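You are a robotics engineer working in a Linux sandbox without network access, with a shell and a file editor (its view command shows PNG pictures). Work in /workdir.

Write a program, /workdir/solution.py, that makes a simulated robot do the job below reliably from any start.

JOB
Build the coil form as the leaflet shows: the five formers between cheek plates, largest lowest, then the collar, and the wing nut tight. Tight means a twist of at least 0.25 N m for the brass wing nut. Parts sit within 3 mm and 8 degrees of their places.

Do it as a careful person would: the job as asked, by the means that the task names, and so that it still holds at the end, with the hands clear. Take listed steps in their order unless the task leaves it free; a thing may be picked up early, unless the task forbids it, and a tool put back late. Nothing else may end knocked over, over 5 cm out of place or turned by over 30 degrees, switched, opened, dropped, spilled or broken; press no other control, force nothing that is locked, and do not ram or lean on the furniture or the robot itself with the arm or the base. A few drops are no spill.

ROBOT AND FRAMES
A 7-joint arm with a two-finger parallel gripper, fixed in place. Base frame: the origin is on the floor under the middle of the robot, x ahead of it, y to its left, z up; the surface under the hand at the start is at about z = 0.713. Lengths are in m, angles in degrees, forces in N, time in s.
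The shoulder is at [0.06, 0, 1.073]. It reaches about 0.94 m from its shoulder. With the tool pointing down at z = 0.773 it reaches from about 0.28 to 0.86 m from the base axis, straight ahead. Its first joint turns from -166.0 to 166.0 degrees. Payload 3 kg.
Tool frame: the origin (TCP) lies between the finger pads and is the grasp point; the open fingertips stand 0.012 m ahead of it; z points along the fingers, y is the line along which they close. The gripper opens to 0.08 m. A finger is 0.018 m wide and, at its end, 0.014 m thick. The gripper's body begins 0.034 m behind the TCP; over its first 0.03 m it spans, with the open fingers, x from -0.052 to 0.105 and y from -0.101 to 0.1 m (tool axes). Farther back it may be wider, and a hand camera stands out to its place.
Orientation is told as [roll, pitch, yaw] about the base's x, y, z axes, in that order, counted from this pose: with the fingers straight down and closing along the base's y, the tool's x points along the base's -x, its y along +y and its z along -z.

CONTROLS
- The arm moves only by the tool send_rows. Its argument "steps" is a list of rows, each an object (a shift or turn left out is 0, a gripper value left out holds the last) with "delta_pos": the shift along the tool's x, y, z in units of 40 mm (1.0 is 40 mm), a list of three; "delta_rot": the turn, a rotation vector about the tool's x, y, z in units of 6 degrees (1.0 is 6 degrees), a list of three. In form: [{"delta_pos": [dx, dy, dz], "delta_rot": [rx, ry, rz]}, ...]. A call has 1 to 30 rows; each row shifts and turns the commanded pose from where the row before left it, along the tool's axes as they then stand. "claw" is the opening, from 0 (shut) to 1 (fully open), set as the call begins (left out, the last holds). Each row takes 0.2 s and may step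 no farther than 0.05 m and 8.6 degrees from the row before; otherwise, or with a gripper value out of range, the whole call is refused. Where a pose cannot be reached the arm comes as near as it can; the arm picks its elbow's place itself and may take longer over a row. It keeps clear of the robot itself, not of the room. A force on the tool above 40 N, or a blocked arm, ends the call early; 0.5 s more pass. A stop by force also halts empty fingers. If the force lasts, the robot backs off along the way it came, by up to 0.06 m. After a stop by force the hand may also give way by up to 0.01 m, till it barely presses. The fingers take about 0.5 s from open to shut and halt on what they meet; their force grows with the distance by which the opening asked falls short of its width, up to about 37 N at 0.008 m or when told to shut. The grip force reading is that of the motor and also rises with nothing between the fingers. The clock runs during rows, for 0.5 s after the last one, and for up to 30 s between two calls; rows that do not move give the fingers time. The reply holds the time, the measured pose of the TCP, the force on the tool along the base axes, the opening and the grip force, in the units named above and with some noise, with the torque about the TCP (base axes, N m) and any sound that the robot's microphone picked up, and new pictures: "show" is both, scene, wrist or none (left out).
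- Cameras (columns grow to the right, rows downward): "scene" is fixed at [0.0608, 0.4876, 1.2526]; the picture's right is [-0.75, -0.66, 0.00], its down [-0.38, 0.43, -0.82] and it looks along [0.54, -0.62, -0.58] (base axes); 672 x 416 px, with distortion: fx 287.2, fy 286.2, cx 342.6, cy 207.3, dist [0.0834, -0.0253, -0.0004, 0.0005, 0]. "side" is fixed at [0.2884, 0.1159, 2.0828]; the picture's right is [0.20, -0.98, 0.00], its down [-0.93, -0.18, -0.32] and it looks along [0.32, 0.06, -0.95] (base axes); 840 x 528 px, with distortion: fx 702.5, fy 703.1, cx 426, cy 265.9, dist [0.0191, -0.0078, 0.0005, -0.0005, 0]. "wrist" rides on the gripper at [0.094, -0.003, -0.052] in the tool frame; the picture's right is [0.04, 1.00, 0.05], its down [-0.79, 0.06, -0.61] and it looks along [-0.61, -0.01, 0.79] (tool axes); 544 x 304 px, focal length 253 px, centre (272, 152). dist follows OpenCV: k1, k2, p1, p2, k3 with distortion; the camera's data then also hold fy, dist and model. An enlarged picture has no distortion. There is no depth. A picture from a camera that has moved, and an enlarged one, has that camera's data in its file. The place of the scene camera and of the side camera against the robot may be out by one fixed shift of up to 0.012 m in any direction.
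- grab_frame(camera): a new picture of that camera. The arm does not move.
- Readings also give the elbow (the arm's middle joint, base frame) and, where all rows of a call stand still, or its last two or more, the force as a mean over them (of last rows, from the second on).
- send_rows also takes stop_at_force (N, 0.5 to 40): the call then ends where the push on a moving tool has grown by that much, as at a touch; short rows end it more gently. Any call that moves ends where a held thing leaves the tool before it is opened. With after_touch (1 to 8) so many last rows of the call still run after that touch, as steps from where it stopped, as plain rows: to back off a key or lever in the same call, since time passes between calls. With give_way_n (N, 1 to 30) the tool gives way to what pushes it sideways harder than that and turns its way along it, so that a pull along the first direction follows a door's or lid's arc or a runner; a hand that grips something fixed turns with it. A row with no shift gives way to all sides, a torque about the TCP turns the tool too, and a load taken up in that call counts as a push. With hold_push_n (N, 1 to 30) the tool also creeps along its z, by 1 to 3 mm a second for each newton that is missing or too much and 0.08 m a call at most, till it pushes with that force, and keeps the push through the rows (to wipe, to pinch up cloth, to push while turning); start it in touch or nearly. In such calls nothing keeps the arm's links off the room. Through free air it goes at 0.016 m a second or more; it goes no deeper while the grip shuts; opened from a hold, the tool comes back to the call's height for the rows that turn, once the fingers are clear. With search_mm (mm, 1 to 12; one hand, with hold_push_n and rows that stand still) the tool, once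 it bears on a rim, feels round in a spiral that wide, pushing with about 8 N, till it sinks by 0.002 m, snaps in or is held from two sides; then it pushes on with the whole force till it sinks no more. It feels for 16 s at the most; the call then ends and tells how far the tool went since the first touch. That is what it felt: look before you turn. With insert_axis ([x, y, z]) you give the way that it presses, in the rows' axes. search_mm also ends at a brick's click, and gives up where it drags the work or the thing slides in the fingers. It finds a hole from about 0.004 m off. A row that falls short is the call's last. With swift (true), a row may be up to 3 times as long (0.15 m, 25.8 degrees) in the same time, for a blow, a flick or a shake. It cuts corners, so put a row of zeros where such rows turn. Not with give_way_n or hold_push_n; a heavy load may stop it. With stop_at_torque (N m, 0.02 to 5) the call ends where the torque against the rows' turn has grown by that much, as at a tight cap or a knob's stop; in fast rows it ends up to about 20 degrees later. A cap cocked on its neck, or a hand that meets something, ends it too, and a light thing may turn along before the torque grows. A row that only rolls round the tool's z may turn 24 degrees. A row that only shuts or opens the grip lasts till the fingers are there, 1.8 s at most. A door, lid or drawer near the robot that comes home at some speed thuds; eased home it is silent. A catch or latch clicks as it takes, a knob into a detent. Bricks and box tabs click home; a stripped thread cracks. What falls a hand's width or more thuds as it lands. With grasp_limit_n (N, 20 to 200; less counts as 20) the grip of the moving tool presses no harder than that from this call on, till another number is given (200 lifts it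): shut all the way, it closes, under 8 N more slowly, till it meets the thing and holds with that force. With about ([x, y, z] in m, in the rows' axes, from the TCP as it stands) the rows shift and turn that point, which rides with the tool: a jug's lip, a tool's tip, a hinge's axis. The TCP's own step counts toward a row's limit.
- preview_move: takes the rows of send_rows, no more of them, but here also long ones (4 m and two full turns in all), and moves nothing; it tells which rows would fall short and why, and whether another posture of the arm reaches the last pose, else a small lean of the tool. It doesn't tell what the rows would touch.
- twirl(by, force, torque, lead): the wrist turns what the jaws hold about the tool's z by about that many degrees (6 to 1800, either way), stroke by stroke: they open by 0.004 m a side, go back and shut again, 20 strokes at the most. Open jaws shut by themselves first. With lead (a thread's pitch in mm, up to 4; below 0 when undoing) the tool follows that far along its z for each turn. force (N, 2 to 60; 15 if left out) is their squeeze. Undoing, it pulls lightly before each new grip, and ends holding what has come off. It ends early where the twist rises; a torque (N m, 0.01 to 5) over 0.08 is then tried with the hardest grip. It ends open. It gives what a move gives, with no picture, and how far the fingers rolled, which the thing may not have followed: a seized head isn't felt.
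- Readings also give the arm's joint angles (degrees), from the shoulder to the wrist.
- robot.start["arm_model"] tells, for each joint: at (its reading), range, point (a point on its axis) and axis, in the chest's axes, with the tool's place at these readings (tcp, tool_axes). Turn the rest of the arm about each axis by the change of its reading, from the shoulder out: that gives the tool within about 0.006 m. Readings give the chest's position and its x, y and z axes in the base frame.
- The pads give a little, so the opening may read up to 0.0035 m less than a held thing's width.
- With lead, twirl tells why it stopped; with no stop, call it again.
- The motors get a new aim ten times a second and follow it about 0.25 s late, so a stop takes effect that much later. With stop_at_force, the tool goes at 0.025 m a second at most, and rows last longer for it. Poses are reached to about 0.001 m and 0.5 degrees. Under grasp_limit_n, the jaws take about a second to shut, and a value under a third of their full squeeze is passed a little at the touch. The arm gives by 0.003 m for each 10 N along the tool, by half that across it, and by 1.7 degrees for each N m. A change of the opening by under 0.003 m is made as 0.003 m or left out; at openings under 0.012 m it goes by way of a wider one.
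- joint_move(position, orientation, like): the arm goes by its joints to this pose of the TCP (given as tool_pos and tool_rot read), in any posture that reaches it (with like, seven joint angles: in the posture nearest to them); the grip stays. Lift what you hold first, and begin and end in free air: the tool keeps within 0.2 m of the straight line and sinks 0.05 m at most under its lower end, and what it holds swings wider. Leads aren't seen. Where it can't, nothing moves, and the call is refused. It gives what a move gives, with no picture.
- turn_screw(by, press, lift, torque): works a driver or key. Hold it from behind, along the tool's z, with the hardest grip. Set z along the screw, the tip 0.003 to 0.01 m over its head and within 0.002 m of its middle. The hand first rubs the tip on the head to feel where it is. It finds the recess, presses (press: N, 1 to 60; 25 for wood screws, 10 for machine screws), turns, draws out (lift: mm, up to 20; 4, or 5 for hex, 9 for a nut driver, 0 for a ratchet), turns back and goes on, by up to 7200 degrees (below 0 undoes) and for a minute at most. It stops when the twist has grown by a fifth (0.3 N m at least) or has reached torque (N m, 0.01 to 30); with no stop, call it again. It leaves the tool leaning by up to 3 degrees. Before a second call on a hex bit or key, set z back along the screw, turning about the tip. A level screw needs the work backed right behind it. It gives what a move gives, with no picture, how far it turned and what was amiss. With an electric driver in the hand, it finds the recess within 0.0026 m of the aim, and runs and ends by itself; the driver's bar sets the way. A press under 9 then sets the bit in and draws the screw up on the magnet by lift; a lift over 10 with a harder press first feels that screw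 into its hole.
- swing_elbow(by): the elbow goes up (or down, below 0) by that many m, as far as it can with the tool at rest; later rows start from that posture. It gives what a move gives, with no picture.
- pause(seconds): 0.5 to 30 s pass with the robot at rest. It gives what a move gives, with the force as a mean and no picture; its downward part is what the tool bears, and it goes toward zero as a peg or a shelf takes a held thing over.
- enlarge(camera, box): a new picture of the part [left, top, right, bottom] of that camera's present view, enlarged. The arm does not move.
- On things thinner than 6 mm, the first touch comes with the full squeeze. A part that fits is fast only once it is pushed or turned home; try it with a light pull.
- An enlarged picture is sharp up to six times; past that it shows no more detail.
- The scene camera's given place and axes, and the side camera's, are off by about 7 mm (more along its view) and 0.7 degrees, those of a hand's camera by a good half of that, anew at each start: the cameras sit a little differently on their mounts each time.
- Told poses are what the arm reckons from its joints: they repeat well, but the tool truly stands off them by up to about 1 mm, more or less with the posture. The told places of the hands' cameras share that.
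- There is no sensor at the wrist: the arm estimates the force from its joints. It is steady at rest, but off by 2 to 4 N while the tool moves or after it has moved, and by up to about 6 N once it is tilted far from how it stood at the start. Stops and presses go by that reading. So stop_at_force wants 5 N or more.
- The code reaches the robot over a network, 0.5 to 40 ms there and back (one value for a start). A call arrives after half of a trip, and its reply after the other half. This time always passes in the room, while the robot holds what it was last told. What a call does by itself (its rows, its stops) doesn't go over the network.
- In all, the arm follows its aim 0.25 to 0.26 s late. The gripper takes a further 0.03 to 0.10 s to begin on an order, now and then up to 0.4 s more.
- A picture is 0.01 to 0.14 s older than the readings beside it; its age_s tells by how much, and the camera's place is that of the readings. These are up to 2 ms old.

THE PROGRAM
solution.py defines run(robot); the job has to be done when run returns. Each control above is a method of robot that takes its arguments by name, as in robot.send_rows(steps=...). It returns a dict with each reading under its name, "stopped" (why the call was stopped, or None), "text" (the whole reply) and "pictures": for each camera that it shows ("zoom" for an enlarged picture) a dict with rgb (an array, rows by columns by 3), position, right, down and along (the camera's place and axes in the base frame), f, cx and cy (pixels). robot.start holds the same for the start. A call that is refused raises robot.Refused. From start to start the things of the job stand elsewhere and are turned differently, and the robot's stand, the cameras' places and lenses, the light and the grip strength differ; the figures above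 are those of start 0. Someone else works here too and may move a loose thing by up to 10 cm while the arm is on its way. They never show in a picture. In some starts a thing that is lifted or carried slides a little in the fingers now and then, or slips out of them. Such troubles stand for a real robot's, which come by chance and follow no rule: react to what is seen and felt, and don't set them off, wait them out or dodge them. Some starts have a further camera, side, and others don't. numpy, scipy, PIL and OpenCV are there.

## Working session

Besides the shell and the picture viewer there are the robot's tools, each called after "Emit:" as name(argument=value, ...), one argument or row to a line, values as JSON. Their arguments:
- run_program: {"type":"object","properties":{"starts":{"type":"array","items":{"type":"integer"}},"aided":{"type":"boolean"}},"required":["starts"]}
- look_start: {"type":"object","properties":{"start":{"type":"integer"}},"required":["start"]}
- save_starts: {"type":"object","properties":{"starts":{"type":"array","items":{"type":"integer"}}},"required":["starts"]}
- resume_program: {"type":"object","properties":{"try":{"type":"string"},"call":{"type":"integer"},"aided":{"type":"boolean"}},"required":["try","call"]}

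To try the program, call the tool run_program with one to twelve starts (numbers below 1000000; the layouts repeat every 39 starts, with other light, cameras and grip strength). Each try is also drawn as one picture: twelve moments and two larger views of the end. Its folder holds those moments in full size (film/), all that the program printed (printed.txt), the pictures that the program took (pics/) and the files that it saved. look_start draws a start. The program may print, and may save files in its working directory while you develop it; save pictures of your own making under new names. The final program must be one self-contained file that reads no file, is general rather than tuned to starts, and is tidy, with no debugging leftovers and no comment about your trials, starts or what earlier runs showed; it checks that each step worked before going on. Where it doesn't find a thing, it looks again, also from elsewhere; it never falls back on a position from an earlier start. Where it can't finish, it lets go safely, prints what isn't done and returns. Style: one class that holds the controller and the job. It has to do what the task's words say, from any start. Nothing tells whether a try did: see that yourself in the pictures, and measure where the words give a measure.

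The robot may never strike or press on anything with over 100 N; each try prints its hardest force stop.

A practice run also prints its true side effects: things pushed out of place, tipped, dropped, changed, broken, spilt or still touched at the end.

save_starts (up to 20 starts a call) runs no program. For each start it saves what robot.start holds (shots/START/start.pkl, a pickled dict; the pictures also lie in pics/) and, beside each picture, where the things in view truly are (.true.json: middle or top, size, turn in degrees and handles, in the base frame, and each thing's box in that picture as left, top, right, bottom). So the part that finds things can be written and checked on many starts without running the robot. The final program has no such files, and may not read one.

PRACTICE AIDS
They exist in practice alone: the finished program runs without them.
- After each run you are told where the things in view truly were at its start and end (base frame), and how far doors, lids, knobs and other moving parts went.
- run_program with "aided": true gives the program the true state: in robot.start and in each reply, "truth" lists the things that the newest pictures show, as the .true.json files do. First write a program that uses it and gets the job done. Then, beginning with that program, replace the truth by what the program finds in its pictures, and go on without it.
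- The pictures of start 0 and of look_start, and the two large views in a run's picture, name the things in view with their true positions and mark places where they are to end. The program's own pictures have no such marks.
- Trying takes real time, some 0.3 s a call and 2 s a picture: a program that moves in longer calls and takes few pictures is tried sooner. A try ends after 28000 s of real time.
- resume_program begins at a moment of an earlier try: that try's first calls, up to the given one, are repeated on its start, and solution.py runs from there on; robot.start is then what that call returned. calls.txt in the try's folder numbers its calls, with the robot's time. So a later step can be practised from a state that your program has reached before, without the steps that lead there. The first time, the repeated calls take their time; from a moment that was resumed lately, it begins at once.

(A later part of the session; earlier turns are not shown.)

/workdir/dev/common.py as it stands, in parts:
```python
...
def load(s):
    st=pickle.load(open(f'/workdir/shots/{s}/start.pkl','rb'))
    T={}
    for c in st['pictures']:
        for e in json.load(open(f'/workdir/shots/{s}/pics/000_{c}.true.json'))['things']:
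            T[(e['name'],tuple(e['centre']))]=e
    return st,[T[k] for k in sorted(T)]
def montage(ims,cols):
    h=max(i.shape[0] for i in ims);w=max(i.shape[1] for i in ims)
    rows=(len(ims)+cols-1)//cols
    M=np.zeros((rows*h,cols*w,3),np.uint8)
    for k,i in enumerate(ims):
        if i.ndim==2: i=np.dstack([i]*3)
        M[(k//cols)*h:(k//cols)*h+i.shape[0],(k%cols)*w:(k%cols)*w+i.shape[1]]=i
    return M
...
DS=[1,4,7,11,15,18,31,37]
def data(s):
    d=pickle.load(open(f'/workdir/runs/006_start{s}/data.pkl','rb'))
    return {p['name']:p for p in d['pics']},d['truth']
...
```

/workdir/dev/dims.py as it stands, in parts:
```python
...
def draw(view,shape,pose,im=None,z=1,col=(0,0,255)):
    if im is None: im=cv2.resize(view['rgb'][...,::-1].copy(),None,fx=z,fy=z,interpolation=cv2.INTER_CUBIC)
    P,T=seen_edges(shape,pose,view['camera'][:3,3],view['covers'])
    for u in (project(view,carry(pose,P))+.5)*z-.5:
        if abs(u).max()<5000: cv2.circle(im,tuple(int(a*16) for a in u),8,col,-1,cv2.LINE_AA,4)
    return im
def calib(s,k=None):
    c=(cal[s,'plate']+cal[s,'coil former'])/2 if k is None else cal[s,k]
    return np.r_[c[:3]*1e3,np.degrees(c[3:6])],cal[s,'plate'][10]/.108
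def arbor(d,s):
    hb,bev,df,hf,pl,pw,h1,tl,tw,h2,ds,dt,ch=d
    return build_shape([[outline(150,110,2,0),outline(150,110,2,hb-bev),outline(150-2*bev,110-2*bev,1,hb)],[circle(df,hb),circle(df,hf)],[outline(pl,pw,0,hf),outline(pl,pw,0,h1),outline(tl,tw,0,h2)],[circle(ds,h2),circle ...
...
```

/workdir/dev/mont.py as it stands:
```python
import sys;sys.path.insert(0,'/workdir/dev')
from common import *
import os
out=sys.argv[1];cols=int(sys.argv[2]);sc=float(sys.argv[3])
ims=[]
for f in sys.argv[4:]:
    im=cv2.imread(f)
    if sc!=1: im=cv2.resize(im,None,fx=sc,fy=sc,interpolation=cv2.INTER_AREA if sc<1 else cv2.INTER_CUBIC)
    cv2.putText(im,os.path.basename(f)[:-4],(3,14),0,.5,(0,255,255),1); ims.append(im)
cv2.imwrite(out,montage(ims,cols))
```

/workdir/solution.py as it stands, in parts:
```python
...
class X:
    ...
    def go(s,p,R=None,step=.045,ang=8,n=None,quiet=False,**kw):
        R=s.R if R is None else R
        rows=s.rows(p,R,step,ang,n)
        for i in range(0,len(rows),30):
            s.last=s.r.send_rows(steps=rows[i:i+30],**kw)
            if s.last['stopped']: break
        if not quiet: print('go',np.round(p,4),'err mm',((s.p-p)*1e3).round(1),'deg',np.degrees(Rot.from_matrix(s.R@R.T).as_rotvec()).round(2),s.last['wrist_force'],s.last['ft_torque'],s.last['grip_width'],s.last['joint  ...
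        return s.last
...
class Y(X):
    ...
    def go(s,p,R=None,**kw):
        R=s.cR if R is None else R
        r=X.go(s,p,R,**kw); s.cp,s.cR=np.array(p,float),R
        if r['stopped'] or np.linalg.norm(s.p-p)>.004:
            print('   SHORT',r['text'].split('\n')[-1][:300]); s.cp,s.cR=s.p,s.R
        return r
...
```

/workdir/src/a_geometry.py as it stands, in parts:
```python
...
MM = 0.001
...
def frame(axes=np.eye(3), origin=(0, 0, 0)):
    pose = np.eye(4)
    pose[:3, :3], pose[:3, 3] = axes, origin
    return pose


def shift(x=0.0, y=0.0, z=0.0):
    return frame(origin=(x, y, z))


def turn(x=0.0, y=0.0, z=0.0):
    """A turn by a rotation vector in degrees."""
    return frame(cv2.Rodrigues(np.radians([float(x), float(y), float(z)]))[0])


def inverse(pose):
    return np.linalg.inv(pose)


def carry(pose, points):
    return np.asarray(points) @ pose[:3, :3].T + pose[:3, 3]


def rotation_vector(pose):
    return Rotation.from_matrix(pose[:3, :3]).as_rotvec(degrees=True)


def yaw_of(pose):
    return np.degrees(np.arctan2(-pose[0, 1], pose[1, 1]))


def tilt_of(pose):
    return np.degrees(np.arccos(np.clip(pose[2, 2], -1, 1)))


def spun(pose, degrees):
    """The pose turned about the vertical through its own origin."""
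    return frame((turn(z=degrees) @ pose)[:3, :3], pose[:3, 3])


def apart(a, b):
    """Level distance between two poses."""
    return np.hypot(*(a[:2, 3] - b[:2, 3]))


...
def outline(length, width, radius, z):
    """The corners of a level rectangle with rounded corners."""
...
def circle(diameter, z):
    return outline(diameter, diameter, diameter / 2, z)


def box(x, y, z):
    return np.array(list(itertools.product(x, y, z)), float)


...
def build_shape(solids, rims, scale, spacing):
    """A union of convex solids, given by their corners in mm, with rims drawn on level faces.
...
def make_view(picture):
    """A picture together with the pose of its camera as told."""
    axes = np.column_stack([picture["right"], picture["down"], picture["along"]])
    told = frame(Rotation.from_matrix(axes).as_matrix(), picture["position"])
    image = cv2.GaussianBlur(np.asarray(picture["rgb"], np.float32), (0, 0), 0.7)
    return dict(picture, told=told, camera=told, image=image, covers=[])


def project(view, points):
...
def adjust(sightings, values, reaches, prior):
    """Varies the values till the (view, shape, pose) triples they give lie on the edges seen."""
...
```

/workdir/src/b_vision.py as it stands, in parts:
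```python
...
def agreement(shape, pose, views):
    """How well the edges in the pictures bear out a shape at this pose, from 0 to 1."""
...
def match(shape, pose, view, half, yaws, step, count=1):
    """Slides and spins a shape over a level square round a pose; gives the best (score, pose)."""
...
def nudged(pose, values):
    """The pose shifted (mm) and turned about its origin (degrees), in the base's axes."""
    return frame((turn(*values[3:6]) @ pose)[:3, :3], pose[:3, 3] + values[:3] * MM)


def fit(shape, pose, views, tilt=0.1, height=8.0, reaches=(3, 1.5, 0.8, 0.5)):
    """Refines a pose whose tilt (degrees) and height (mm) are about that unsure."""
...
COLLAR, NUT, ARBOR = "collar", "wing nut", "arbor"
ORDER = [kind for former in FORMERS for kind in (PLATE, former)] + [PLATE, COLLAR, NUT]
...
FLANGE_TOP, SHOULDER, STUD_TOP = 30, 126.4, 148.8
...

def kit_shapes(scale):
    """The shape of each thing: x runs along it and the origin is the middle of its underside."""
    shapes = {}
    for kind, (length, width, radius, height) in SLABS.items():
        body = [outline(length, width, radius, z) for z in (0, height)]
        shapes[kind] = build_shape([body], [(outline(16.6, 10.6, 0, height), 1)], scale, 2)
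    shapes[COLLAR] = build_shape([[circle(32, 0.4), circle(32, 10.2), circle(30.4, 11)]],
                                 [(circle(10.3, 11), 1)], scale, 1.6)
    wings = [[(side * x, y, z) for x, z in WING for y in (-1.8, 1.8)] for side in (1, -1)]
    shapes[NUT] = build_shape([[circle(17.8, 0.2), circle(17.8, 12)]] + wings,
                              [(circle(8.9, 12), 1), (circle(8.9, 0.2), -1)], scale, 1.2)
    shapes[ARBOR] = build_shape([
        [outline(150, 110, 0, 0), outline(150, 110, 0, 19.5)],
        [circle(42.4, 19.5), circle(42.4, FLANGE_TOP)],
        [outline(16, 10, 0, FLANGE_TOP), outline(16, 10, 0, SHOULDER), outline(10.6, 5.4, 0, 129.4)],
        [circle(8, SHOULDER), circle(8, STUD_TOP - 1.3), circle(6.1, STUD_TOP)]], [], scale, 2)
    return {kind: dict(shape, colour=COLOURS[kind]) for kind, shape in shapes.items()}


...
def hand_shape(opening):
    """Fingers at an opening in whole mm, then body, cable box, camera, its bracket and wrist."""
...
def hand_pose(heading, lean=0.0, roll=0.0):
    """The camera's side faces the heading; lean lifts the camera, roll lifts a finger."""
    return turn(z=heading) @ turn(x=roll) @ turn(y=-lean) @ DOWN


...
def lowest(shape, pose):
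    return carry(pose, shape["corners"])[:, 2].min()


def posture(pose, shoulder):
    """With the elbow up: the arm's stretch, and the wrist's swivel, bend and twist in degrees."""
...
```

```bash
cd /workdir; cut -c1-110 /tmp/a.txt | awk '{print $1,$2,$3,$5,$6,$7,$8,$9}' | head -3; cat > src/c_job.py <<'E'


class CoilFormBuilder:
    """Moves the arm, finds the kit with the hand's camera and stacks it on the arbor.

    A step that does not work raises RuntimeError, and the part is then tried afresh.
    """

    def __init__(self, robot):
        self.robot = robot
        self.reading = robot.start
        self.aim = self.tool()
        self.shoulder = np.add(robot.start["chest position"], robot.start["arm_model"]["point"][1])
        self.lens = make_view(robot.start["pictures"]["wrist"])
        self.bracket = inverse(self.aim) @ self.lens["told"]  # the camera in the tool, as told
        self.mount = np.eye(4)  # by how much it truly sits off that
        self.scale = 1.0
        self.shapes = kit_shapes(self.scale)
        self.arbor = None
        self.loose = []  # the parts still lying about, each with its kind and pose
        self.stack = []  # the kinds on the arbor, lowest first
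        self.held = None  # the part in the hand; its "grip" is its pose in the tool's frame

    # ------------------------------------------------------------ moving

    def tool(self):
        axes = Rotation.from_euler("xyz", self.reading["tool_rot"], degrees=True).as_matrix()
        return frame(axes @ np.diag([-1, 1, -1]), self.reading["tool_pos"])

    def bearing(self, pose):
        x, y = pose[:2, 3] - self.shoulder[:2]
        return np.degrees(np.arctan2(y, x))

    def strain(self, *poses):
        """0 for easy poses, rising towards the arm's limits; from 1 on they are out of reach."""
        worst = 0.0
        for pose in poses:
            stretch, swivel, bend, twist = posture(pose, self.shoulder)
            worst = max(worst, (stretch - 0.685) / 0.03, (0.3 - stretch) / 0.07, (swivel - 70) / 35,
                        (24 - bend) / 14, (abs(twist + 45) - 140) / 20)
        return worst

    def rows(self, start, goal, stride, swing):
        """Rows from pose to pose that keep off the robot and turn the way the wrist can go."""
        able = (self.bearing(goal) - self.bearing(start)
                - posture(goal, self.shoulder)[3] + posture(start, self.shoulder)[3])
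        spin = able + (yaw_of(goal) - yaw_of(start) - able + 180) % 360 - 180
        rest = rotation_vector(inverse(spun(start, spin)) @ goal)
        ends = np.array([start[:3, 3], goal[:3, 3]]) - self.shoulder
        nearest = min(0.38, *np.hypot(ends[:, 0], ends[:, 1]))
        count = int(1 + max(np.linalg.norm(ends[1] - ends[0]) / stride,
                            (abs(spin) + np.linalg.norm(rest)) / swing))
        rows, before = [], start
        for share in np.arange(1, count + 1) / count:
            point = ends[0] + share * (ends[1] - ends[0])
            point[:2] *= max(1, nearest / np.hypot(*point[:2]))
            pose = frame((spun(start, spin * share) @ turn(*rest * share))[:3, :3], point + self.shoulder)
            step = inverse(before) @ pose
            rows.append({"delta_pos": (step[:3, 3] / 0.04).tolist(),
                         "delta_rot": (rotation_vector(step) / 6).tolist()})
            before = pose
        return rows

    def advance(self, *goals, stride=0.035, swing=8.0, **options):
        """Goes through the poses in turn; False if a touch or a twist ended the move early."""
        rows = []
        for start, goal in zip((self.aim,) + goals, goals):
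            rows += self.rows(start, goal, stride, swing) + [{}]
        for first in range(0, len(rows), 30):
            self.reading = self.robot.send_rows(steps=rows[first:first + 30], **options)
            if self.reading["stopped"]:
                break
        miss = inverse(goals[-1]) @ self.tool()
        arrived = not self.reading["stopped"]
        if arrived:
            self.aim = goals[-1] @ frame(turn(*rotation_vector(miss) / 4)[:3, :3], miss[:3, 3] / 4)
        else:
            self.aim = self.tool()
        if self.held and self.reading["grip_width"] < self.held["width"] - 0.006:
            raise RuntimeError(f"the {self.held['kind']} slipped out of the fingers")
        if arrived and (np.linalg.norm(miss[:3, 3]) > 0.008 or tilt_of(miss) > 3):
            self.aim = self.tool()
            raise RuntimeError("the arm fell short of its aim")
        return arrived

    def move(self, *goals, **options):
        if not self.advance(*goals, **options):
            raise RuntimeError(f"the arm was stopped: {self.reading['stopped']}")

    def settle(self, goal):
        """Goes to a nearby pose as exactly as the arm can."""
        for _ in range(5):
            self.move(goal)
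            miss = inverse(goal) @ self.tool()
            if apart(goal, self.tool()) < 0.5 * MM and np.linalg.norm(rotation_vector(miss)) < 0.5:
                return

    def touch(self, goal, force=7.0):
        """Goes slowly towards a pose; True if something was met on the way."""
        return not self.advance(goal, stride=0.005, stop_at_force=force)

    def raised(self, pose):
        """The pose, lifted so that the hand and what it holds pass over the arbor."""
        if self.arbor is None:
            return pose
        bottom = lowest(hand_shape(80), pose)
        if self.held:
            bottom = min(bottom, lowest(self.shapes[self.held["kind"]], pose @ self.held["grip"]))
        return shift(z=max(0, self.on_arbor(STUD_TOP)[2, 3] + 0.025 - bottom)) @ pose

    def travel(self, goal, **options):
        self.move(self.raised(self.aim), self.raised(goal), **options)
        if abs(self.reading["joint angles"][2]) > 25:
            self.reading = self.robot.swing_elbow(by=0.2)
        if self.raised(goal)[2, 3] > goal[2, 3]:
            self.move(goal)

    def jaws(self, opening):
        self.reading = self.robot.send_rows(steps=[{}] * 3, claw=float(np.clip(opening / 0.08, 0, 1)))

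    # ------------------------------------------------------------ looking

    def look(self, points=None, margin=0.0):
        """A picture from the hand's camera, enlarged round some points if they are given."""
        if points is None:
            picture = self.robot.grab_frame(camera="wrist")["pictures"]["wrist"]
        else:
            size = np.array(self.lens["image"].shape[1::-1], float)
            spread = box((-margin, margin), (-margin, margin), (0,))
            pixels = project(dict(self.lens, camera=self.tool() @ self.bracket @ self.mount),
                             (points[:, None] + spread).reshape(-1, 3)).clip(0, size)
            half = size / 2 * np.clip((np.ptp(pixels, axis=0) / size).max(), 1 / 6, 1)
            middle = ((pixels.min(0) + pixels.max(0)) / 2).clip(half, size - half)
            bounds = np.concatenate([middle - half, middle + half]).tolist()
            picture = self.robot.enlarge(camera="wrist", box=bounds)["pictures"]["zoom"]
        view = make_view(picture)
        view["camera"] = view["told"] @ self.mount
        fingers = hand_shape(round(self.reading["grip_width"] / MM))["solids"][:4]
        view["covers"] = [({"solids": fingers}, self.tool())]
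        return view

    def look_at(self, kind, pose, margin):
        return self.look(carry(pose, self.shapes[kind]["corners"]), margin)

    def overlook(self, spot):
        """Takes the camera to where it has a good view of a spot and its surroundings."""
        poses = []
        for lean, distance in itertools.product((15, 8, 0, -10), (0.33, 0.4)):
            pose = hand_pose(self.bearing(spot) + 180, lean)
            pose[:3, 3] = spot[:3, 3] - carry(pose @ self.bracket, [0, 0, distance])
            poses.append(self.raised(pose))
        self.travel(min(poses, key=lambda pose: max(0.5, self.strain(pose))), claw=1.0)

    def on_arbor(self, height):
        return self.arbor @ shift(z=height * MM * self.scale)

    def seat(self, index):
        """Where the part with this number in the order belongs."""
        below = sum(self.shapes[kind]["corners"][:, 2].max() for kind in ORDER[:index])
        return self.on_arbor(FLANGE_TOP) @ shift(z=below)

    def stacked(self):
        return [(self.shapes[kind], self.seat(index)) for index, kind in enumerate(self.stack)]

    def spot_arbor(self, guess, half, sizes):
        """Looks for the arbor's base round a guess; gives its pose, or None."""
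        wide, shape = self.look(), self.shapes[ARBOR]
        places = [place for size in sizes for place in
                  match(kit_shapes(size)[ARBOR], guess, wide, half, range(-90, 90, 5), 0.003, 2)]
        for score, pose in sorted(places, key=lambda place: -place[0])[:4]:
            if score > 0.3:
                view = self.look(carry(pose, outline(0.15, 0.11, 0, 0.02)), 0.025)
                score, pose = fit(shape, pose, [view], height=50, reaches=(10, 6, 4, 2, 1))
                if score > 0.45:
                    return pose
        return None

    def find_arbor(self):
        """Looks along the bench from high up till the arbor is seen."""
        here, level = self.bearing(self.aim), self.shoulder[2] - 0.36
        bearings = sorted(range(-60, 121, 30), key=lambda b: abs(b - here) + abs(b - 30))
        for radius, bearing in itertools.product((0.47, 0.6), bearings):
            outward = shift(*self.shoulder[:2]) @ turn(z=bearing)
            self.travel(outward @ shift(radius, 0, level + 0.34) @ hand_pose(180, 5), claw=1.0)
            self.arbor = self.spot_arbor(outward @ shift(radius + 0.12, 0, level), 0.3, (0.93, 1, 1.07))
            if self.arbor is not None:
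                return
        raise RuntimeError("the arbor was not found")

    def arbor_views(self, margin):
        """Close pictures of the arbor's base and of its stud."""
        base = carry(self.arbor, outline(0.15, 0.11, 0, 0.02) * self.scale)
        stud = np.array([self.on_arbor(height)[:3, 3] for height in (110, STUD_TOP)])
        views = [self.look(base, margin), self.look(stud, margin + 0.008)]
        for view in views:
            view["covers"] += self.stacked()
            if self.held:
                view["covers"].append((self.shapes[self.held["kind"]], self.tool() @ self.held["grip"]))
        return views

    def calibrate(self):
        """Views the arbor from all round, to learn its place, the kit's size and how the camera sits."""
        views, first, shape = [], self.arbor, kit_shapes(1.0)[ARBOR]
        values = np.zeros(11)
        unsure = np.array([4, 4, 6, 0.5, 0.5, 0.5, 50, 50, 50, 20, 6])

        def sightings(trial):
            mount = nudged(np.eye(4), trial[:6])
            pose = nudged(first, np.r_[trial[6:9], 0, 0, trial[9]]) @ frame(np.eye(3) * (1 + trial[10] / 100))
            return [(dict(view, camera=view["told"] @ mount), shape, pose) for view in views]

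        stations = [  # heading, lean and roll of the hand; its place ahead of, beside and over the stud
            (180, 5, 0, -0.04, 0, 0.14), (180, 0, 0, -0.03, 0.1, 0.1), (180, 0, 0, -0.03, -0.1, 0.1),
            (180, 0, 25, -0.02, -0.07, 0.06), (180, 0, -25, -0.02, 0.07, 0.06), (180, 25, 0, 0, 0, 0.05),
            (180, -15, 0, -0.08, 0, 0.04), (270, 0, 0, 0, 0, 0.07), (180, 0, 0, 0, 0, 0.07),
            (90, 25, 0, 0, 0, 0.05), (90, 0, 0, 0, 0, 0.07), (10, 0, 0, 0, 0, 0.07)]
        for heading, lean, roll, *offset in stations:
            top = shift(*self.on_arbor(STUD_TOP)[:3, 3]) @ turn(z=self.bearing(self.arbor))
            pose = self.raised(top @ shift(*offset) @ hand_pose(heading, lean, roll))
            if self.strain(pose) < 0.9:
                self.travel(pose)
                views += self.arbor_views(0.025 if len(views) < 6 else 0.012)
                reaches = (14, 8, 4, 2) if len(views) <= 6 else (6, 2)
                values = adjust(sightings, values, reaches, lambda trial: trial / unsure)
                self.mount, self.scale = nudged(np.eye(4), values[:6]), 1 + values[10] / 100
                self.arbor = nudged(first, np.r_[values[6:9], 0, 0, values[9]])
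        values = adjust(sightings, values, (1.5, 0.8, 0.5), lambda trial: trial / unsure)
        self.mount, self.scale = nudged(np.eye(4), values[:6]), 1 + values[10] / 100
        self.arbor = nudged(first, np.r_[values[6:9], 0, 0, values[9]])
        self.shapes = kit_shapes(self.scale)
        self.scores = [agreement(shape, pose, [view]) for view, _, pose in sightings(values)]
        self.views = views
        if np.median(self.scores) < 0.45:
            raise RuntimeError("the arbor could not be measured")
E
cat > dev/wrap0.py <<'E'

def run(robot):
    import pickle,time
    b=CoilFormBuilder(robot); f=open('log.txt','w'); np.set_printoptions(suppress=True,linewidth=200,precision=2)
    t=time.time()
    b.find_arbor(); print('first',b.arbor[:3,3]*1e3,yaw_of(b.arbor),time.time()-t,file=f,flush=True); first=b.arbor
    try: b.calibrate()
    except RuntimeError as e: print(e,file=f)
    print('cal',b.arbor[:3,3]*1e3,'%.1f %.4f'%(yaw_of(b.arbor),b.scale),b.mount[:3,3]*1e3,rotation_vector(b.mount),np.array(b.scores),time.time()-t,file=f,flush=True)
    W=[]
    for side in (.28,-.28):
        spot=shift(*b.arbor[:3,3])@turn(z=b.bearing(b.arbor))@shift(y=side)
        b.overlook(spot); W.append((spot,b.look()))
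    strip=lambda v:{k:a for k,a in v.items() if k not in('image','field')}
    pickle.dump(dict(first=first,arbor=b.arbor,scale=b.scale,mount=b.mount,views=[strip(v) for v in b.views],wide=[(s,strip(v)) for s,v in W]),open('data.pkl','wb'))
E
sed -i 's/^def kit_shapes/@functools.cache\ndef kit_shapes/' src/b_vision.py
cat src/a_geometry.py src/b_vision.py src/c_job.py dev/wrap0.py > solution.py; python -c "import solution"
```

```text
Traceback (most recent last):    
File "/workdir/dev/t1.py", line in <module>   
print(s,in_picture(v,project(v,np.array(a['centre'])-[0,0,.05])),[('%.2f'%q,sc,int(np.hypot(*(P[:2,3]-a['c       
```

Emit:
run_program(
  starts=[1,4,15,37],
  aided=true,
)

```text
start 1: the program ran to its end; ended at 56 s after 45 calls; force stops 0; side effects: none; picture: runs/008_start1/film.png
truly, at the start (base frame, m): former arbor middle [0.397, 0.508, 0.794], turned -88.0 degrees; brown cheek plate middle [0.067, 0.677, 0.741], turned 157.0 degrees; red coil former middle [0.709, 0.398, 0.736], turned 158.0 degrees; brown cheek plate middle [0.148, 0.648, 0.741], turned 176.0 degrees; yellow coil former middle [0.617, 0.358, 0.736], turned -58.0 degrees; brown cheek plate middle [0.223, 0.617, 0.741], turned -9.0 degrees; green coil former middle [0.624, 0.459, 0.736], turned 163.0 degrees; brown cheek plate middle [0.128, 0.809, 0.741], turned 156.0 degrees; blue coil former middle [0.632, 0.292, 0.736], turned -56.0 degrees; brown cheek plate middle [0.205, 0.781, 0.741], turned -43.0 degrees; white coil former middle [0.535, 0.364, 0.736], turned -74.0 degrees; brown cheek plate middle [0.278, 0.747, 0.741], turned 149.0 degrees; clamp collar middle [0.478, 0.305, 0.734], turned -113.0 degrees; brass wing nut middle [0.568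, 0.276, 0.74], turned 102.0 degrees; former board middle [0.614, 0.365, 0.724], turned -40.0 degrees
truly, at the end (base frame, m): former arbor middle [0.458, 0.587, 0.794], turned -91.0 degrees; brown cheek plate middle [0.067, 0.677, 0.741], turned 157.0 degrees; red coil former middle [0.709, 0.398, 0.736], turned 158.0 degrees; brown cheek plate middle [0.148, 0.648, 0.741], turned 176.0 degrees; yellow coil former middle [0.617, 0.358, 0.736], turned -58.0 degrees; brown cheek plate middle [0.223, 0.617, 0.741], turned -9.0 degrees; green coil former middle [0.624, 0.459, 0.736], turned 163.0 degrees; brown cheek plate middle [0.128, 0.809, 0.741], turned 156.0 degrees; blue coil former middle [0.632, 0.292, 0.736], turned -56.0 degrees; brown cheek plate middle [0.205, 0.781, 0.741], turned -43.0 degrees; white coil former middle [0.535, 0.364, 0.736], turned -74.0 degrees; brown cheek plate middle [0.278, 0.747, 0.741], turned 149.0 degrees; clamp collar middle [0.478, 0.305, 0.734], turned -113.0 degrees; brass wing nut middle [0.568, 0.276, 0.74], turned 102.0 degrees; former board middle [0.614, 0.365, 0.724], turned -40.0 degrees; coil form leaflet middle [0.693, 0.732, 0.851], turned -40.0 degrees

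start 4: the program ran to its end; ended at 57 s after 47 calls; force stops 0; side effects: none; picture: runs/008_start4/film.png
truly, at the start (base frame, m): former arbor middle [0.524, 0.469, 0.777], turned -129.0 degrees; brown cheek plate middle [0.188, 0.669, 0.721], turned 139.0 degrees; red coil former middle [0.664, 0.32, 0.717], turned 157.0 degrees; brown cheek plate middle [0.252, 0.618, 0.721], turned 158.0 degrees; yellow coil former middle [0.753, 0.333, 0.717], turned 108.0 degrees; brown cheek plate middle [0.324, 0.566, 0.721], turned -43.0 degrees; green coil former middle [0.686, 0.416, 0.717], turned 88.0 degrees; brown cheek plate middle [0.268, 0.77, 0.721], turned 159.0 degrees; blue coil former middle [0.662, 0.229, 0.717], turned 108.0 degrees; brown cheek plate middle [0.338, 0.727, 0.721], turned -15.0 degrees; white coil former middle [0.608, 0.378, 0.717], turned 122.0 degrees; brown cheek plate middle [0.404, 0.675, 0.721], turned -36.0 degrees; clamp collar middle [0.581, 0.273, 0.715], turned -134.0 degrees; brass wing nut middle [0.609, 0.2, 0.719], turned -103.0 degrees; former board middle [0.678, 0.319, 0.705], turned -48.0 degrees
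truly, at the end (base frame, m): former arbor middle [0.524, 0.469, 0.777], turned -129.0 degrees; brown cheek plate middle [0.188, 0.669, 0.721], turned 139.0 degrees; red coil former middle [0.664, 0.32, 0.717], turned 157.0 degrees; brown cheek plate middle [0.252, 0.618, 0.721], turned 158.0 degrees; yellow coil former middle [0.753, 0.333, 0.717], turned 108.0 degrees; brown cheek plate middle [0.324, 0.566, 0.721], turned -43.0 degrees; green coil former middle [0.686, 0.416, 0.717], turned 88.0 degrees; brown cheek plate middle [0.268, 0.77, 0.721], turned 159.0 degrees; blue coil former middle [0.662, 0.229, 0.717], turned 108.0 degrees; brown cheek plate middle [0.338, 0.727, 0.721], turned -15.0 degrees; white coil former middle [0.608, 0.378, 0.717], turned 122.0 degrees; brown cheek plate middle [0.404, 0.675, 0.721], turned -36.0 degrees; clamp collar middle [0.581, 0.273, 0.715], turned -134.0 degrees; brass wing nut middle [0.609, 0.2, 0.719], turned -103.0 degrees; former board middle [0.678, 0.319, 0.705], turned -48.0 degrees; coil form leaflet middle [0.796, 0.659, 0.832], turned -44.0 degrees

start 15: the program ran to its end; ended at 58 s after 46 calls; force stops 0; side effects: none; picture: runs/008_start15/film.png
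truly, at the start (base frame, m): former arbor middle [0.496, 0.498, 0.772], turned -161.0 degrees; brown cheek plate middle [0.199, 0.674, 0.723], turned 137.0 degrees; red coil former middle [0.611, 0.261, 0.718], turned 119.0 degrees; brown cheek plate middle [0.259, 0.607, 0.723], turned 163.0 degrees; yellow coil former middle [0.757, 0.276, 0.718], turned -99.0 degrees; brown cheek plate middle [0.318, 0.547, 0.723], turned 126.0 degrees; green coil former middle [0.664, 0.391, 0.718], turned 124.0 degrees; brown cheek plate middle [0.313, 0.775, 0.723], turned -66.0 degrees; blue coil former middle [0.636, 0.211, 0.718], turned 142.0 degrees; brown cheek plate middle [0.37, 0.712, 0.723], turned 133.0 degrees; white coil former middle [0.601, 0.336, 0.718], turned 174.0 degrees; brown cheek plate middle [0.424, 0.641, 0.723], turned 135.0 degrees; clamp collar middle [0.555, 0.286, 0.717], turned 174.0 degrees; brass wing nut middle [0.581, 0.201, 0.72], turned -140.0 degrees; former board middle [0.659, 0.3, 0.707], turned -56.0 degrees
truly, at the end (base frame, m): former arbor middle [0.496, 0.498, 0.772], turned -161.0 degrees; brown cheek plate middle [0.199, 0.674, 0.723], turned 137.0 degrees; red coil former middle [0.611, 0.261, 0.718], turned 119.0 degrees; brown cheek plate middle [0.259, 0.607, 0.723], turned 163.0 degrees; yellow coil former middle [0.757, 0.276, 0.718], turned -99.0 degrees; brown cheek plate middle [0.318, 0.547, 0.723], turned 126.0 degrees; green coil former middle [0.664, 0.391, 0.718], turned 124.0 degrees; brown cheek plate middle [0.313, 0.775, 0.723], turned -66.0 degrees; blue coil former middle [0.636, 0.211, 0.718], turned 142.0 degrees; brown cheek plate middle [0.37, 0.712, 0.723], turned 133.0 degrees; white coil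 former middle [0.601, 0.336, 0.718], turned 174.0 degrees; brown cheek plate middle [0.424, 0.641, 0.723], turned 135.0 degrees; clamp collar middle [0.555, 0.286, 0.717], turned 174.0 degrees; brass wing nut middle [0.581, 0.201, 0.72], turned -140.0 degrees; former board middle [0.659, 0.3, 0.707], turned -56.0 degrees; coil form leaflet middle [0.792, 0.669, 0.828], turned -49.0 degrees

start 37: the program crashed; ended at 36 s after 31 calls; force stops 0; side effects: form base is still touched; picture: runs/008_start37/film.png
truly, at the start (base frame, m): former arbor middle [0.315, 0.531, 0.778], turned 173.0 degrees; brown cheek plate middle [-0.031, 0.688, 0.729], turned 130.0 degrees; red coil former middle [0.578, 0.372, 0.725], turned 5.0 degrees; brown cheek plate middle [0.037, 0.616, 0.729], turned 121.0 degrees; yellow coil former middle [0.482, 0.313, 0.725], turned 45.0 degrees; brown cheek plate middle [0.098, 0.55, 0.729], turned 129.0 degrees; green coil former middle [0.516, 0.443, 0.725], turned -52.0 degrees; brown cheek plate middle [0.075, 0.782, 0.729], turned -51.0 degrees; blue coil former middle [0.506, 0.247, 0.725], turned -79.0 degrees; brown cheek plate middle [0.137, 0.708, 0.729], turned -52.0 degrees; white coil former middle [0.407, 0.362, 0.725], turned 134.0 degrees; brown cheek plate middle [0.192, 0.647, 0.729], turned 152.0 degrees; clamp collar middle [0.344, 0.323, 0.724], turned -145.0 degrees; brass wing nut middle [0.432, 0.226, 0.729], turned -122.0 degrees
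truly, at the end (base frame, m): former arbor middle [0.29, 0.534, 0.789], turned 173.0 degrees; brown cheek plate middle [-0.031, 0.688, 0.729], turned 130.0 degrees; red coil former middle [0.578, 0.372, 0.725], turned 5.0 degrees; brown cheek plate middle [0.037, 0.616, 0.729], turned 121.0 degrees; yellow coil former middle [0.482, 0.313, 0.725], turned 45.0 degrees; brown cheek plate middle [0.098, 0.55, 0.729], turned 129.0 degrees; green coil former middle [0.516, 0.443, 0.725], turned -52.0 degrees; brown cheek plate middle [0.075, 0.782, 0.729], turned -51.0 degrees; blue coil former middle [0.506, 0.247, 0.725], turned -79.0 degrees; brown cheek plate middle [0.137, 0.708, 0.729], turned -52.0 degrees; white coil former middle [0.407, 0.362, 0.725], turned 134.0 degrees; brown cheek plate middle [0.192, 0.647, 0.729], turned 152.0 degrees; clamp collar middle [0.344, 0.323, 0.724], turned -145.0 degrees; brass wing nut middle [0.432, 0.226, 0.729], turned -122.0 degrees; cheek board middle [0.083, 0.665, 0.718], turned -48.0 degrees; coil form leaflet middle [0.605, 0.643, 0.841], turned -49.0 degrees
Traceback (most recent call last):
  File "solution.py", line 672, in run
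    print('cal',b.arbor[:3,3]*1e3,'%.1f %.4f'%(yaw_of(b.arbor),b.scale),b.mount[:3,3]*1e3,rotation_vector(b.mount),np.array(b.scores),time.time()-t,file=f,flush=True)
                                                                                                                            ^^^^^^^^
AttributeError: 'CoilFormBuilder' object has no attribute 'scores'
```

```bash
cd /workdir; tail -n 20 runs/008_*/log.txt
```

```text
==> runs/008_start1/log.txt <==
first [388.31 510.83 713.61] 2.0901497824225577 3.0423152446746826
the arbor could not be measured
cal [396.29 512.86 724.18] 2.5 0.9886 [-1.85 11.63  7.26] [-0.02  0.58 -0.06] [ 0.8   0.8   0.77  0.78  0.78  0.81 -0.01 -0.06  0.01 -0.01 -0.02 -0.   -0.02  0.02  0.04  0.04 -0.04 -0.05 -0.01  0.02  0.02  0.   -0.01  0.  ] 37.21422266960144

==> runs/008_start15/log.txt <==
first [496.21 503.44 681.31] 108.89232904720785 3.149399518966675
cal [496.25 498.01 703.34] 108.9 0.9224 [-1.74 -0.1  -6.71] [-0.48  0.01  0.18] [0.75 0.76 0.64 0.65 0.74 0.75 0.77 0.72 0.71 0.64 0.81 0.79 0.65 0.62 0.77 0.73 0.77 0.73 0.82 0.77 0.8  0.74 0.76 0.68] 37.580097913742065

==> runs/008_start37/log.txt <==
first [310.46 563.16 669.69] 82.7057791315743 5.042218923568726
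the arm fell short of its aim

==> runs/008_start4/log.txt <==
first [523.9  465.28 707.3 ] -39.52197469144406 3.3387138843536377
cal [524.31 468.   701.95] -39.3 1.0109 [-0.23 -1.94  6.43] [-0.1   0.34 -0.06] [0.74 0.71 0.76 0.71 0.77 0.76 0.76 0.71 0.78 0.65 0.77 0.73 0.71 0.76 0.82 0.69 0.78 0.66 0.77 0.65 0.77 0.47 0.86 0.64] 36.72488856315613
```

```bash
cd /workdir; cut -c1-200 runs/008_start37/calls.txt | tail -22; cut -c1-120 runs/008_start1/calls.txt | head -20; ls runs/008_start37/pics | head -50 | tr '\n' ' '; python dev/mont.py dev/a.png 5 .6 $(ls runs/008_start37/pics/*.png | grep -v 000_)
```

```text
10 12.6 s enlarge
11 12.6 s enlarge
12 15.1 s send_rows
13 15.2 s enlarge
14 15.2 s enlarge
15 17.4 s send_rows
16 18.5 s swing_elbow
17 18.5 s enlarge
18 18.6 s enlarge
19 21.2 s send_rows
20 21.3 s enlarge
21 21.3 s enlarge
22 23.6 s send_rows
23 23.6 s enlarge
24 23.7 s enlarge
25 28.0 s send_rows
26 28.0 s enlarge
27 28.1 s enlarge
28 31.8 s send_rows
29 31.8 s enlarge
30 31.9 s enlarge
31 36.2 s send_rows
1 2.2 s send_rows
2 2.2 s grab_frame
3 3.0 s enlarge
4 5.8 s send_rows
5 5.8 s enlarge
6 5.8 s enlarge
7 7.7 s send_rows
8 7.7 s enlarge
9 7.7 s enlarge
10 10.2 s send_rows
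11 10.2 s enlarge
12 10.3 s enlarge
13 12.4 s send_rows
14 12.5 s enlarge
15 12.5 s enlarge
16 15.2 s send_rows
17 15.2 s enlarge
18 15.2 s enlarge
19 17.5 s send_rows
20 17.5 s enlarge
000_scene.json 000_scene.png 000_side.json 000_side.png 000_wrist.json 000_wrist.png 004_wrist.json 004_wrist.png 005_zoom.json 005_zoom.png 008_zoom.json 008_zoom.png 010_zoom.json 010_zoom.png 012_zoom.json 012_zoom.png 013_zoom.json 013_zoom.png 015_zoom.json 015_zoom.png 016_zoom.json 016_zoom.png 020_zoom.json 020_zoom.png 021_zoom.json 021_zoom.png 023_zoom.json 023_zoom.png 024_zoom.json 024_zoom.png 027_zoom.json 027_zoom.png 028_zoom.json 028_zoom.png 030_zoom.json 030_zoom.png 031_zoom.json 031_zoom.png 034_zoom.json 034_zoom.png 035_zoom.json 035_zoom.png 
```

View /workdir/dev/a.png

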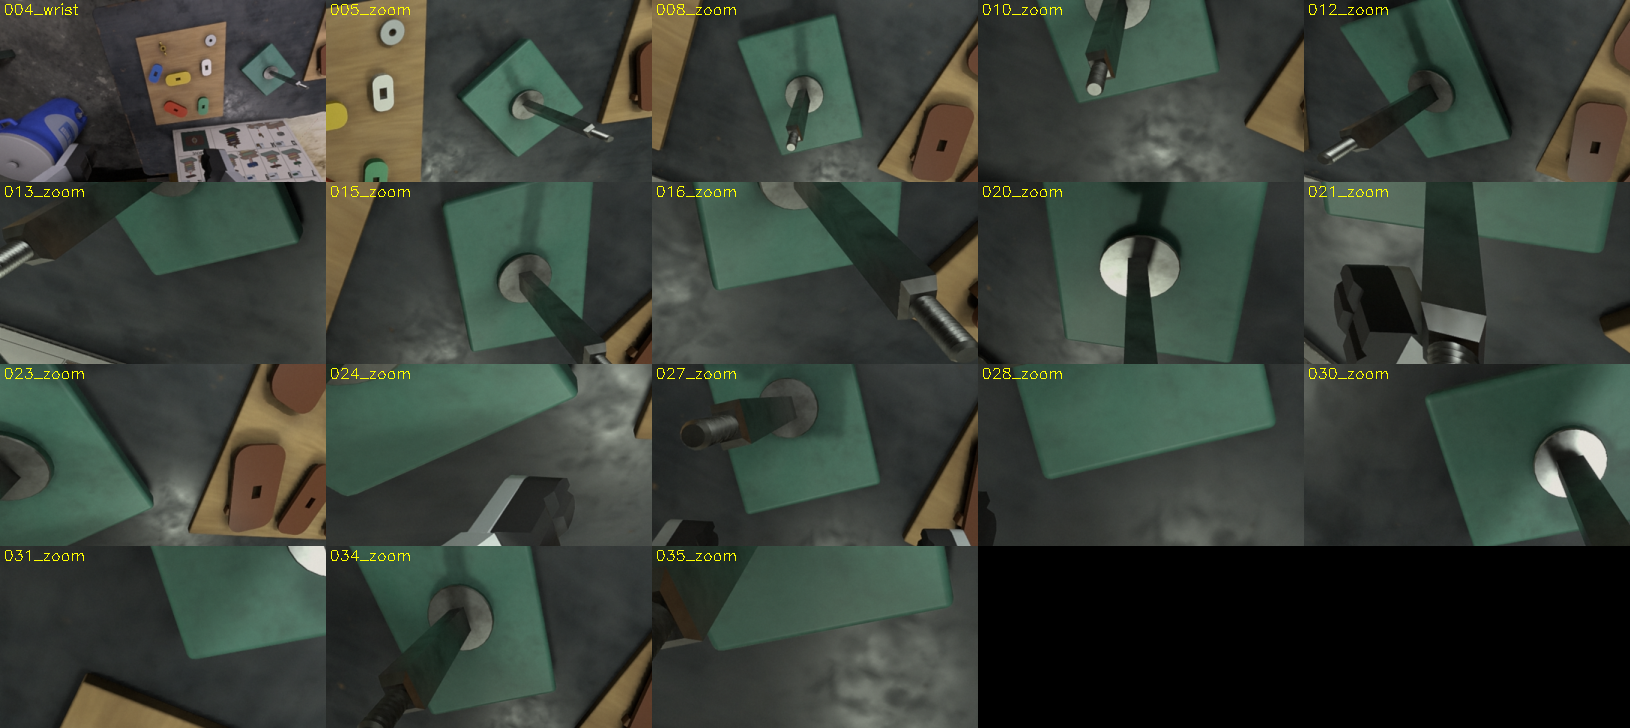

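```bash
cd /workdir; cat > dev/t3.py <<'E'
import os; os.environ['OPENBLAS_NUM_THREADS']='1'
import sys,time,pickle; sys.path[:0]=['/workdir/dev']
from common import load,data,DS,montage,lab
from dims import calib,draw
exec(open('/workdir/src/a_geometry.py').read()+open('/workdir/src/b_vision.py').read())
np.set_printoptions(suppress=True,linewidth=200,precision=2)
def arb(base,fl=True,top=148.8):
    return build_shape([base]+([[circle(42.4, 19.5), circle(42.4, FLANGE_TOP)]] if fl else [])+[
        [outline(16, 10, 0, FLANGE_TOP), outline(16, 10, 0, SHOULDER), outline(10.6, 5.4, 0, 129.4)],
        [circle(8, SHOULDER), circle(8, top - 1.3), circle(6.1, top)]], [], 1, 2)
for s in (4,15):
    d=pickle.load(open(f'/workdir/runs/008_start{s}/data.pkl','rb')); V=[dict(make_view(v),covers=v['covers']) for v in d['views']]
    print(s,calib(s),d['arbor'][2,3])
    for name,sh in [('sharp19.5',arb([outline(150,110,0,0),outline(150,110,0,19.5)])),('sharp18.5',arb([outline(150,110,0,0),outline(150,110,0,18.5)])),('149.4,19',arb([outline(149.4,109.4,0,1),outline(149.4,109.4,0,19)]))]:
        def S(t):
            m=d['mount']@nudged(np.eye(4),t[:6]); P=nudged(d['arbor'],np.r_[t[6:9],0,0,t[9]])@frame(np.eye(3)*(d['scale']+t[10]/100))
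            return [(dict(v,camera=v['told']@m),sh,P) for v in V]
        t=time.time();x=adjust(S,np.zeros(11),(1.5,.8,.5,.5),lambda t:t/5)
        m=d['mount']@nudged(np.eye(4),x[:6])
        print(name,m[:3,3]*1e3,rotation_vector(m),x[6:10],'%.4f'%(d['scale']+x[10]/100),'%.3f'%np.mean([agreement(b,c,[a]) for a,b,c in S(x)]),time.time()-t)
    if s==4: cv2.imwrite('/workdir/dev/a.png',montage([draw(a,b,c,z=1.5) for a,b,c in [S(x)[i] for i in (1,2,6,11,12,20)]],2))
E
python dev/t3.py
```

```text
4 (array([ 0.56, -3.63,  6.29, -0.4 ,  0.17,  0.08]), np.float64(1.0213994952039334)) 0.7019474553522509
sharp19.5 [-0.29 -1.93  6.48] [-0.09  0.35 -0.06] [-0.   -0.01 -0.1   0.  ] 1.0110 0.725 0.722231388092041
sharp18.5 [ 0.04 -1.27  6.28] [-0.01  0.29 -0.03] [ 0.06  0.03  1.01 -0.01] 1.0118 0.709 0.7125298976898193
149.4,19 [-0.06 -1.31  6.42] [-0.    0.3  -0.04] [ 0.08  0.05  0.43 -0.03] 1.0155 0.708 0.7041563987731934
15 (array([-1.42, -0.39, -6.18, -0.52, -0.06,  0.46]), np.float64(0.9287516285589581)) 0.7033411354863568
sharp19.5 [-1.74 -0.07 -6.73] [-0.47  0.01  0.18] [-0.    0.   -0.04 -0.  ] 0.9227 0.731 0.7196629047393799
sharp18.5 [-1.7   0.6  -6.87] [-0.35  0.01  0.23] [ 0.04 -0.01  0.77 -0.05] 0.9230 0.726 0.7274637222290039
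149.4,19 [-1.68  0.59 -6.86] [-0.35 -0.    0.23] [ 0.04 -0.02  0.31 -0.04] 0.9268 0.727 0.7313344478607178
```

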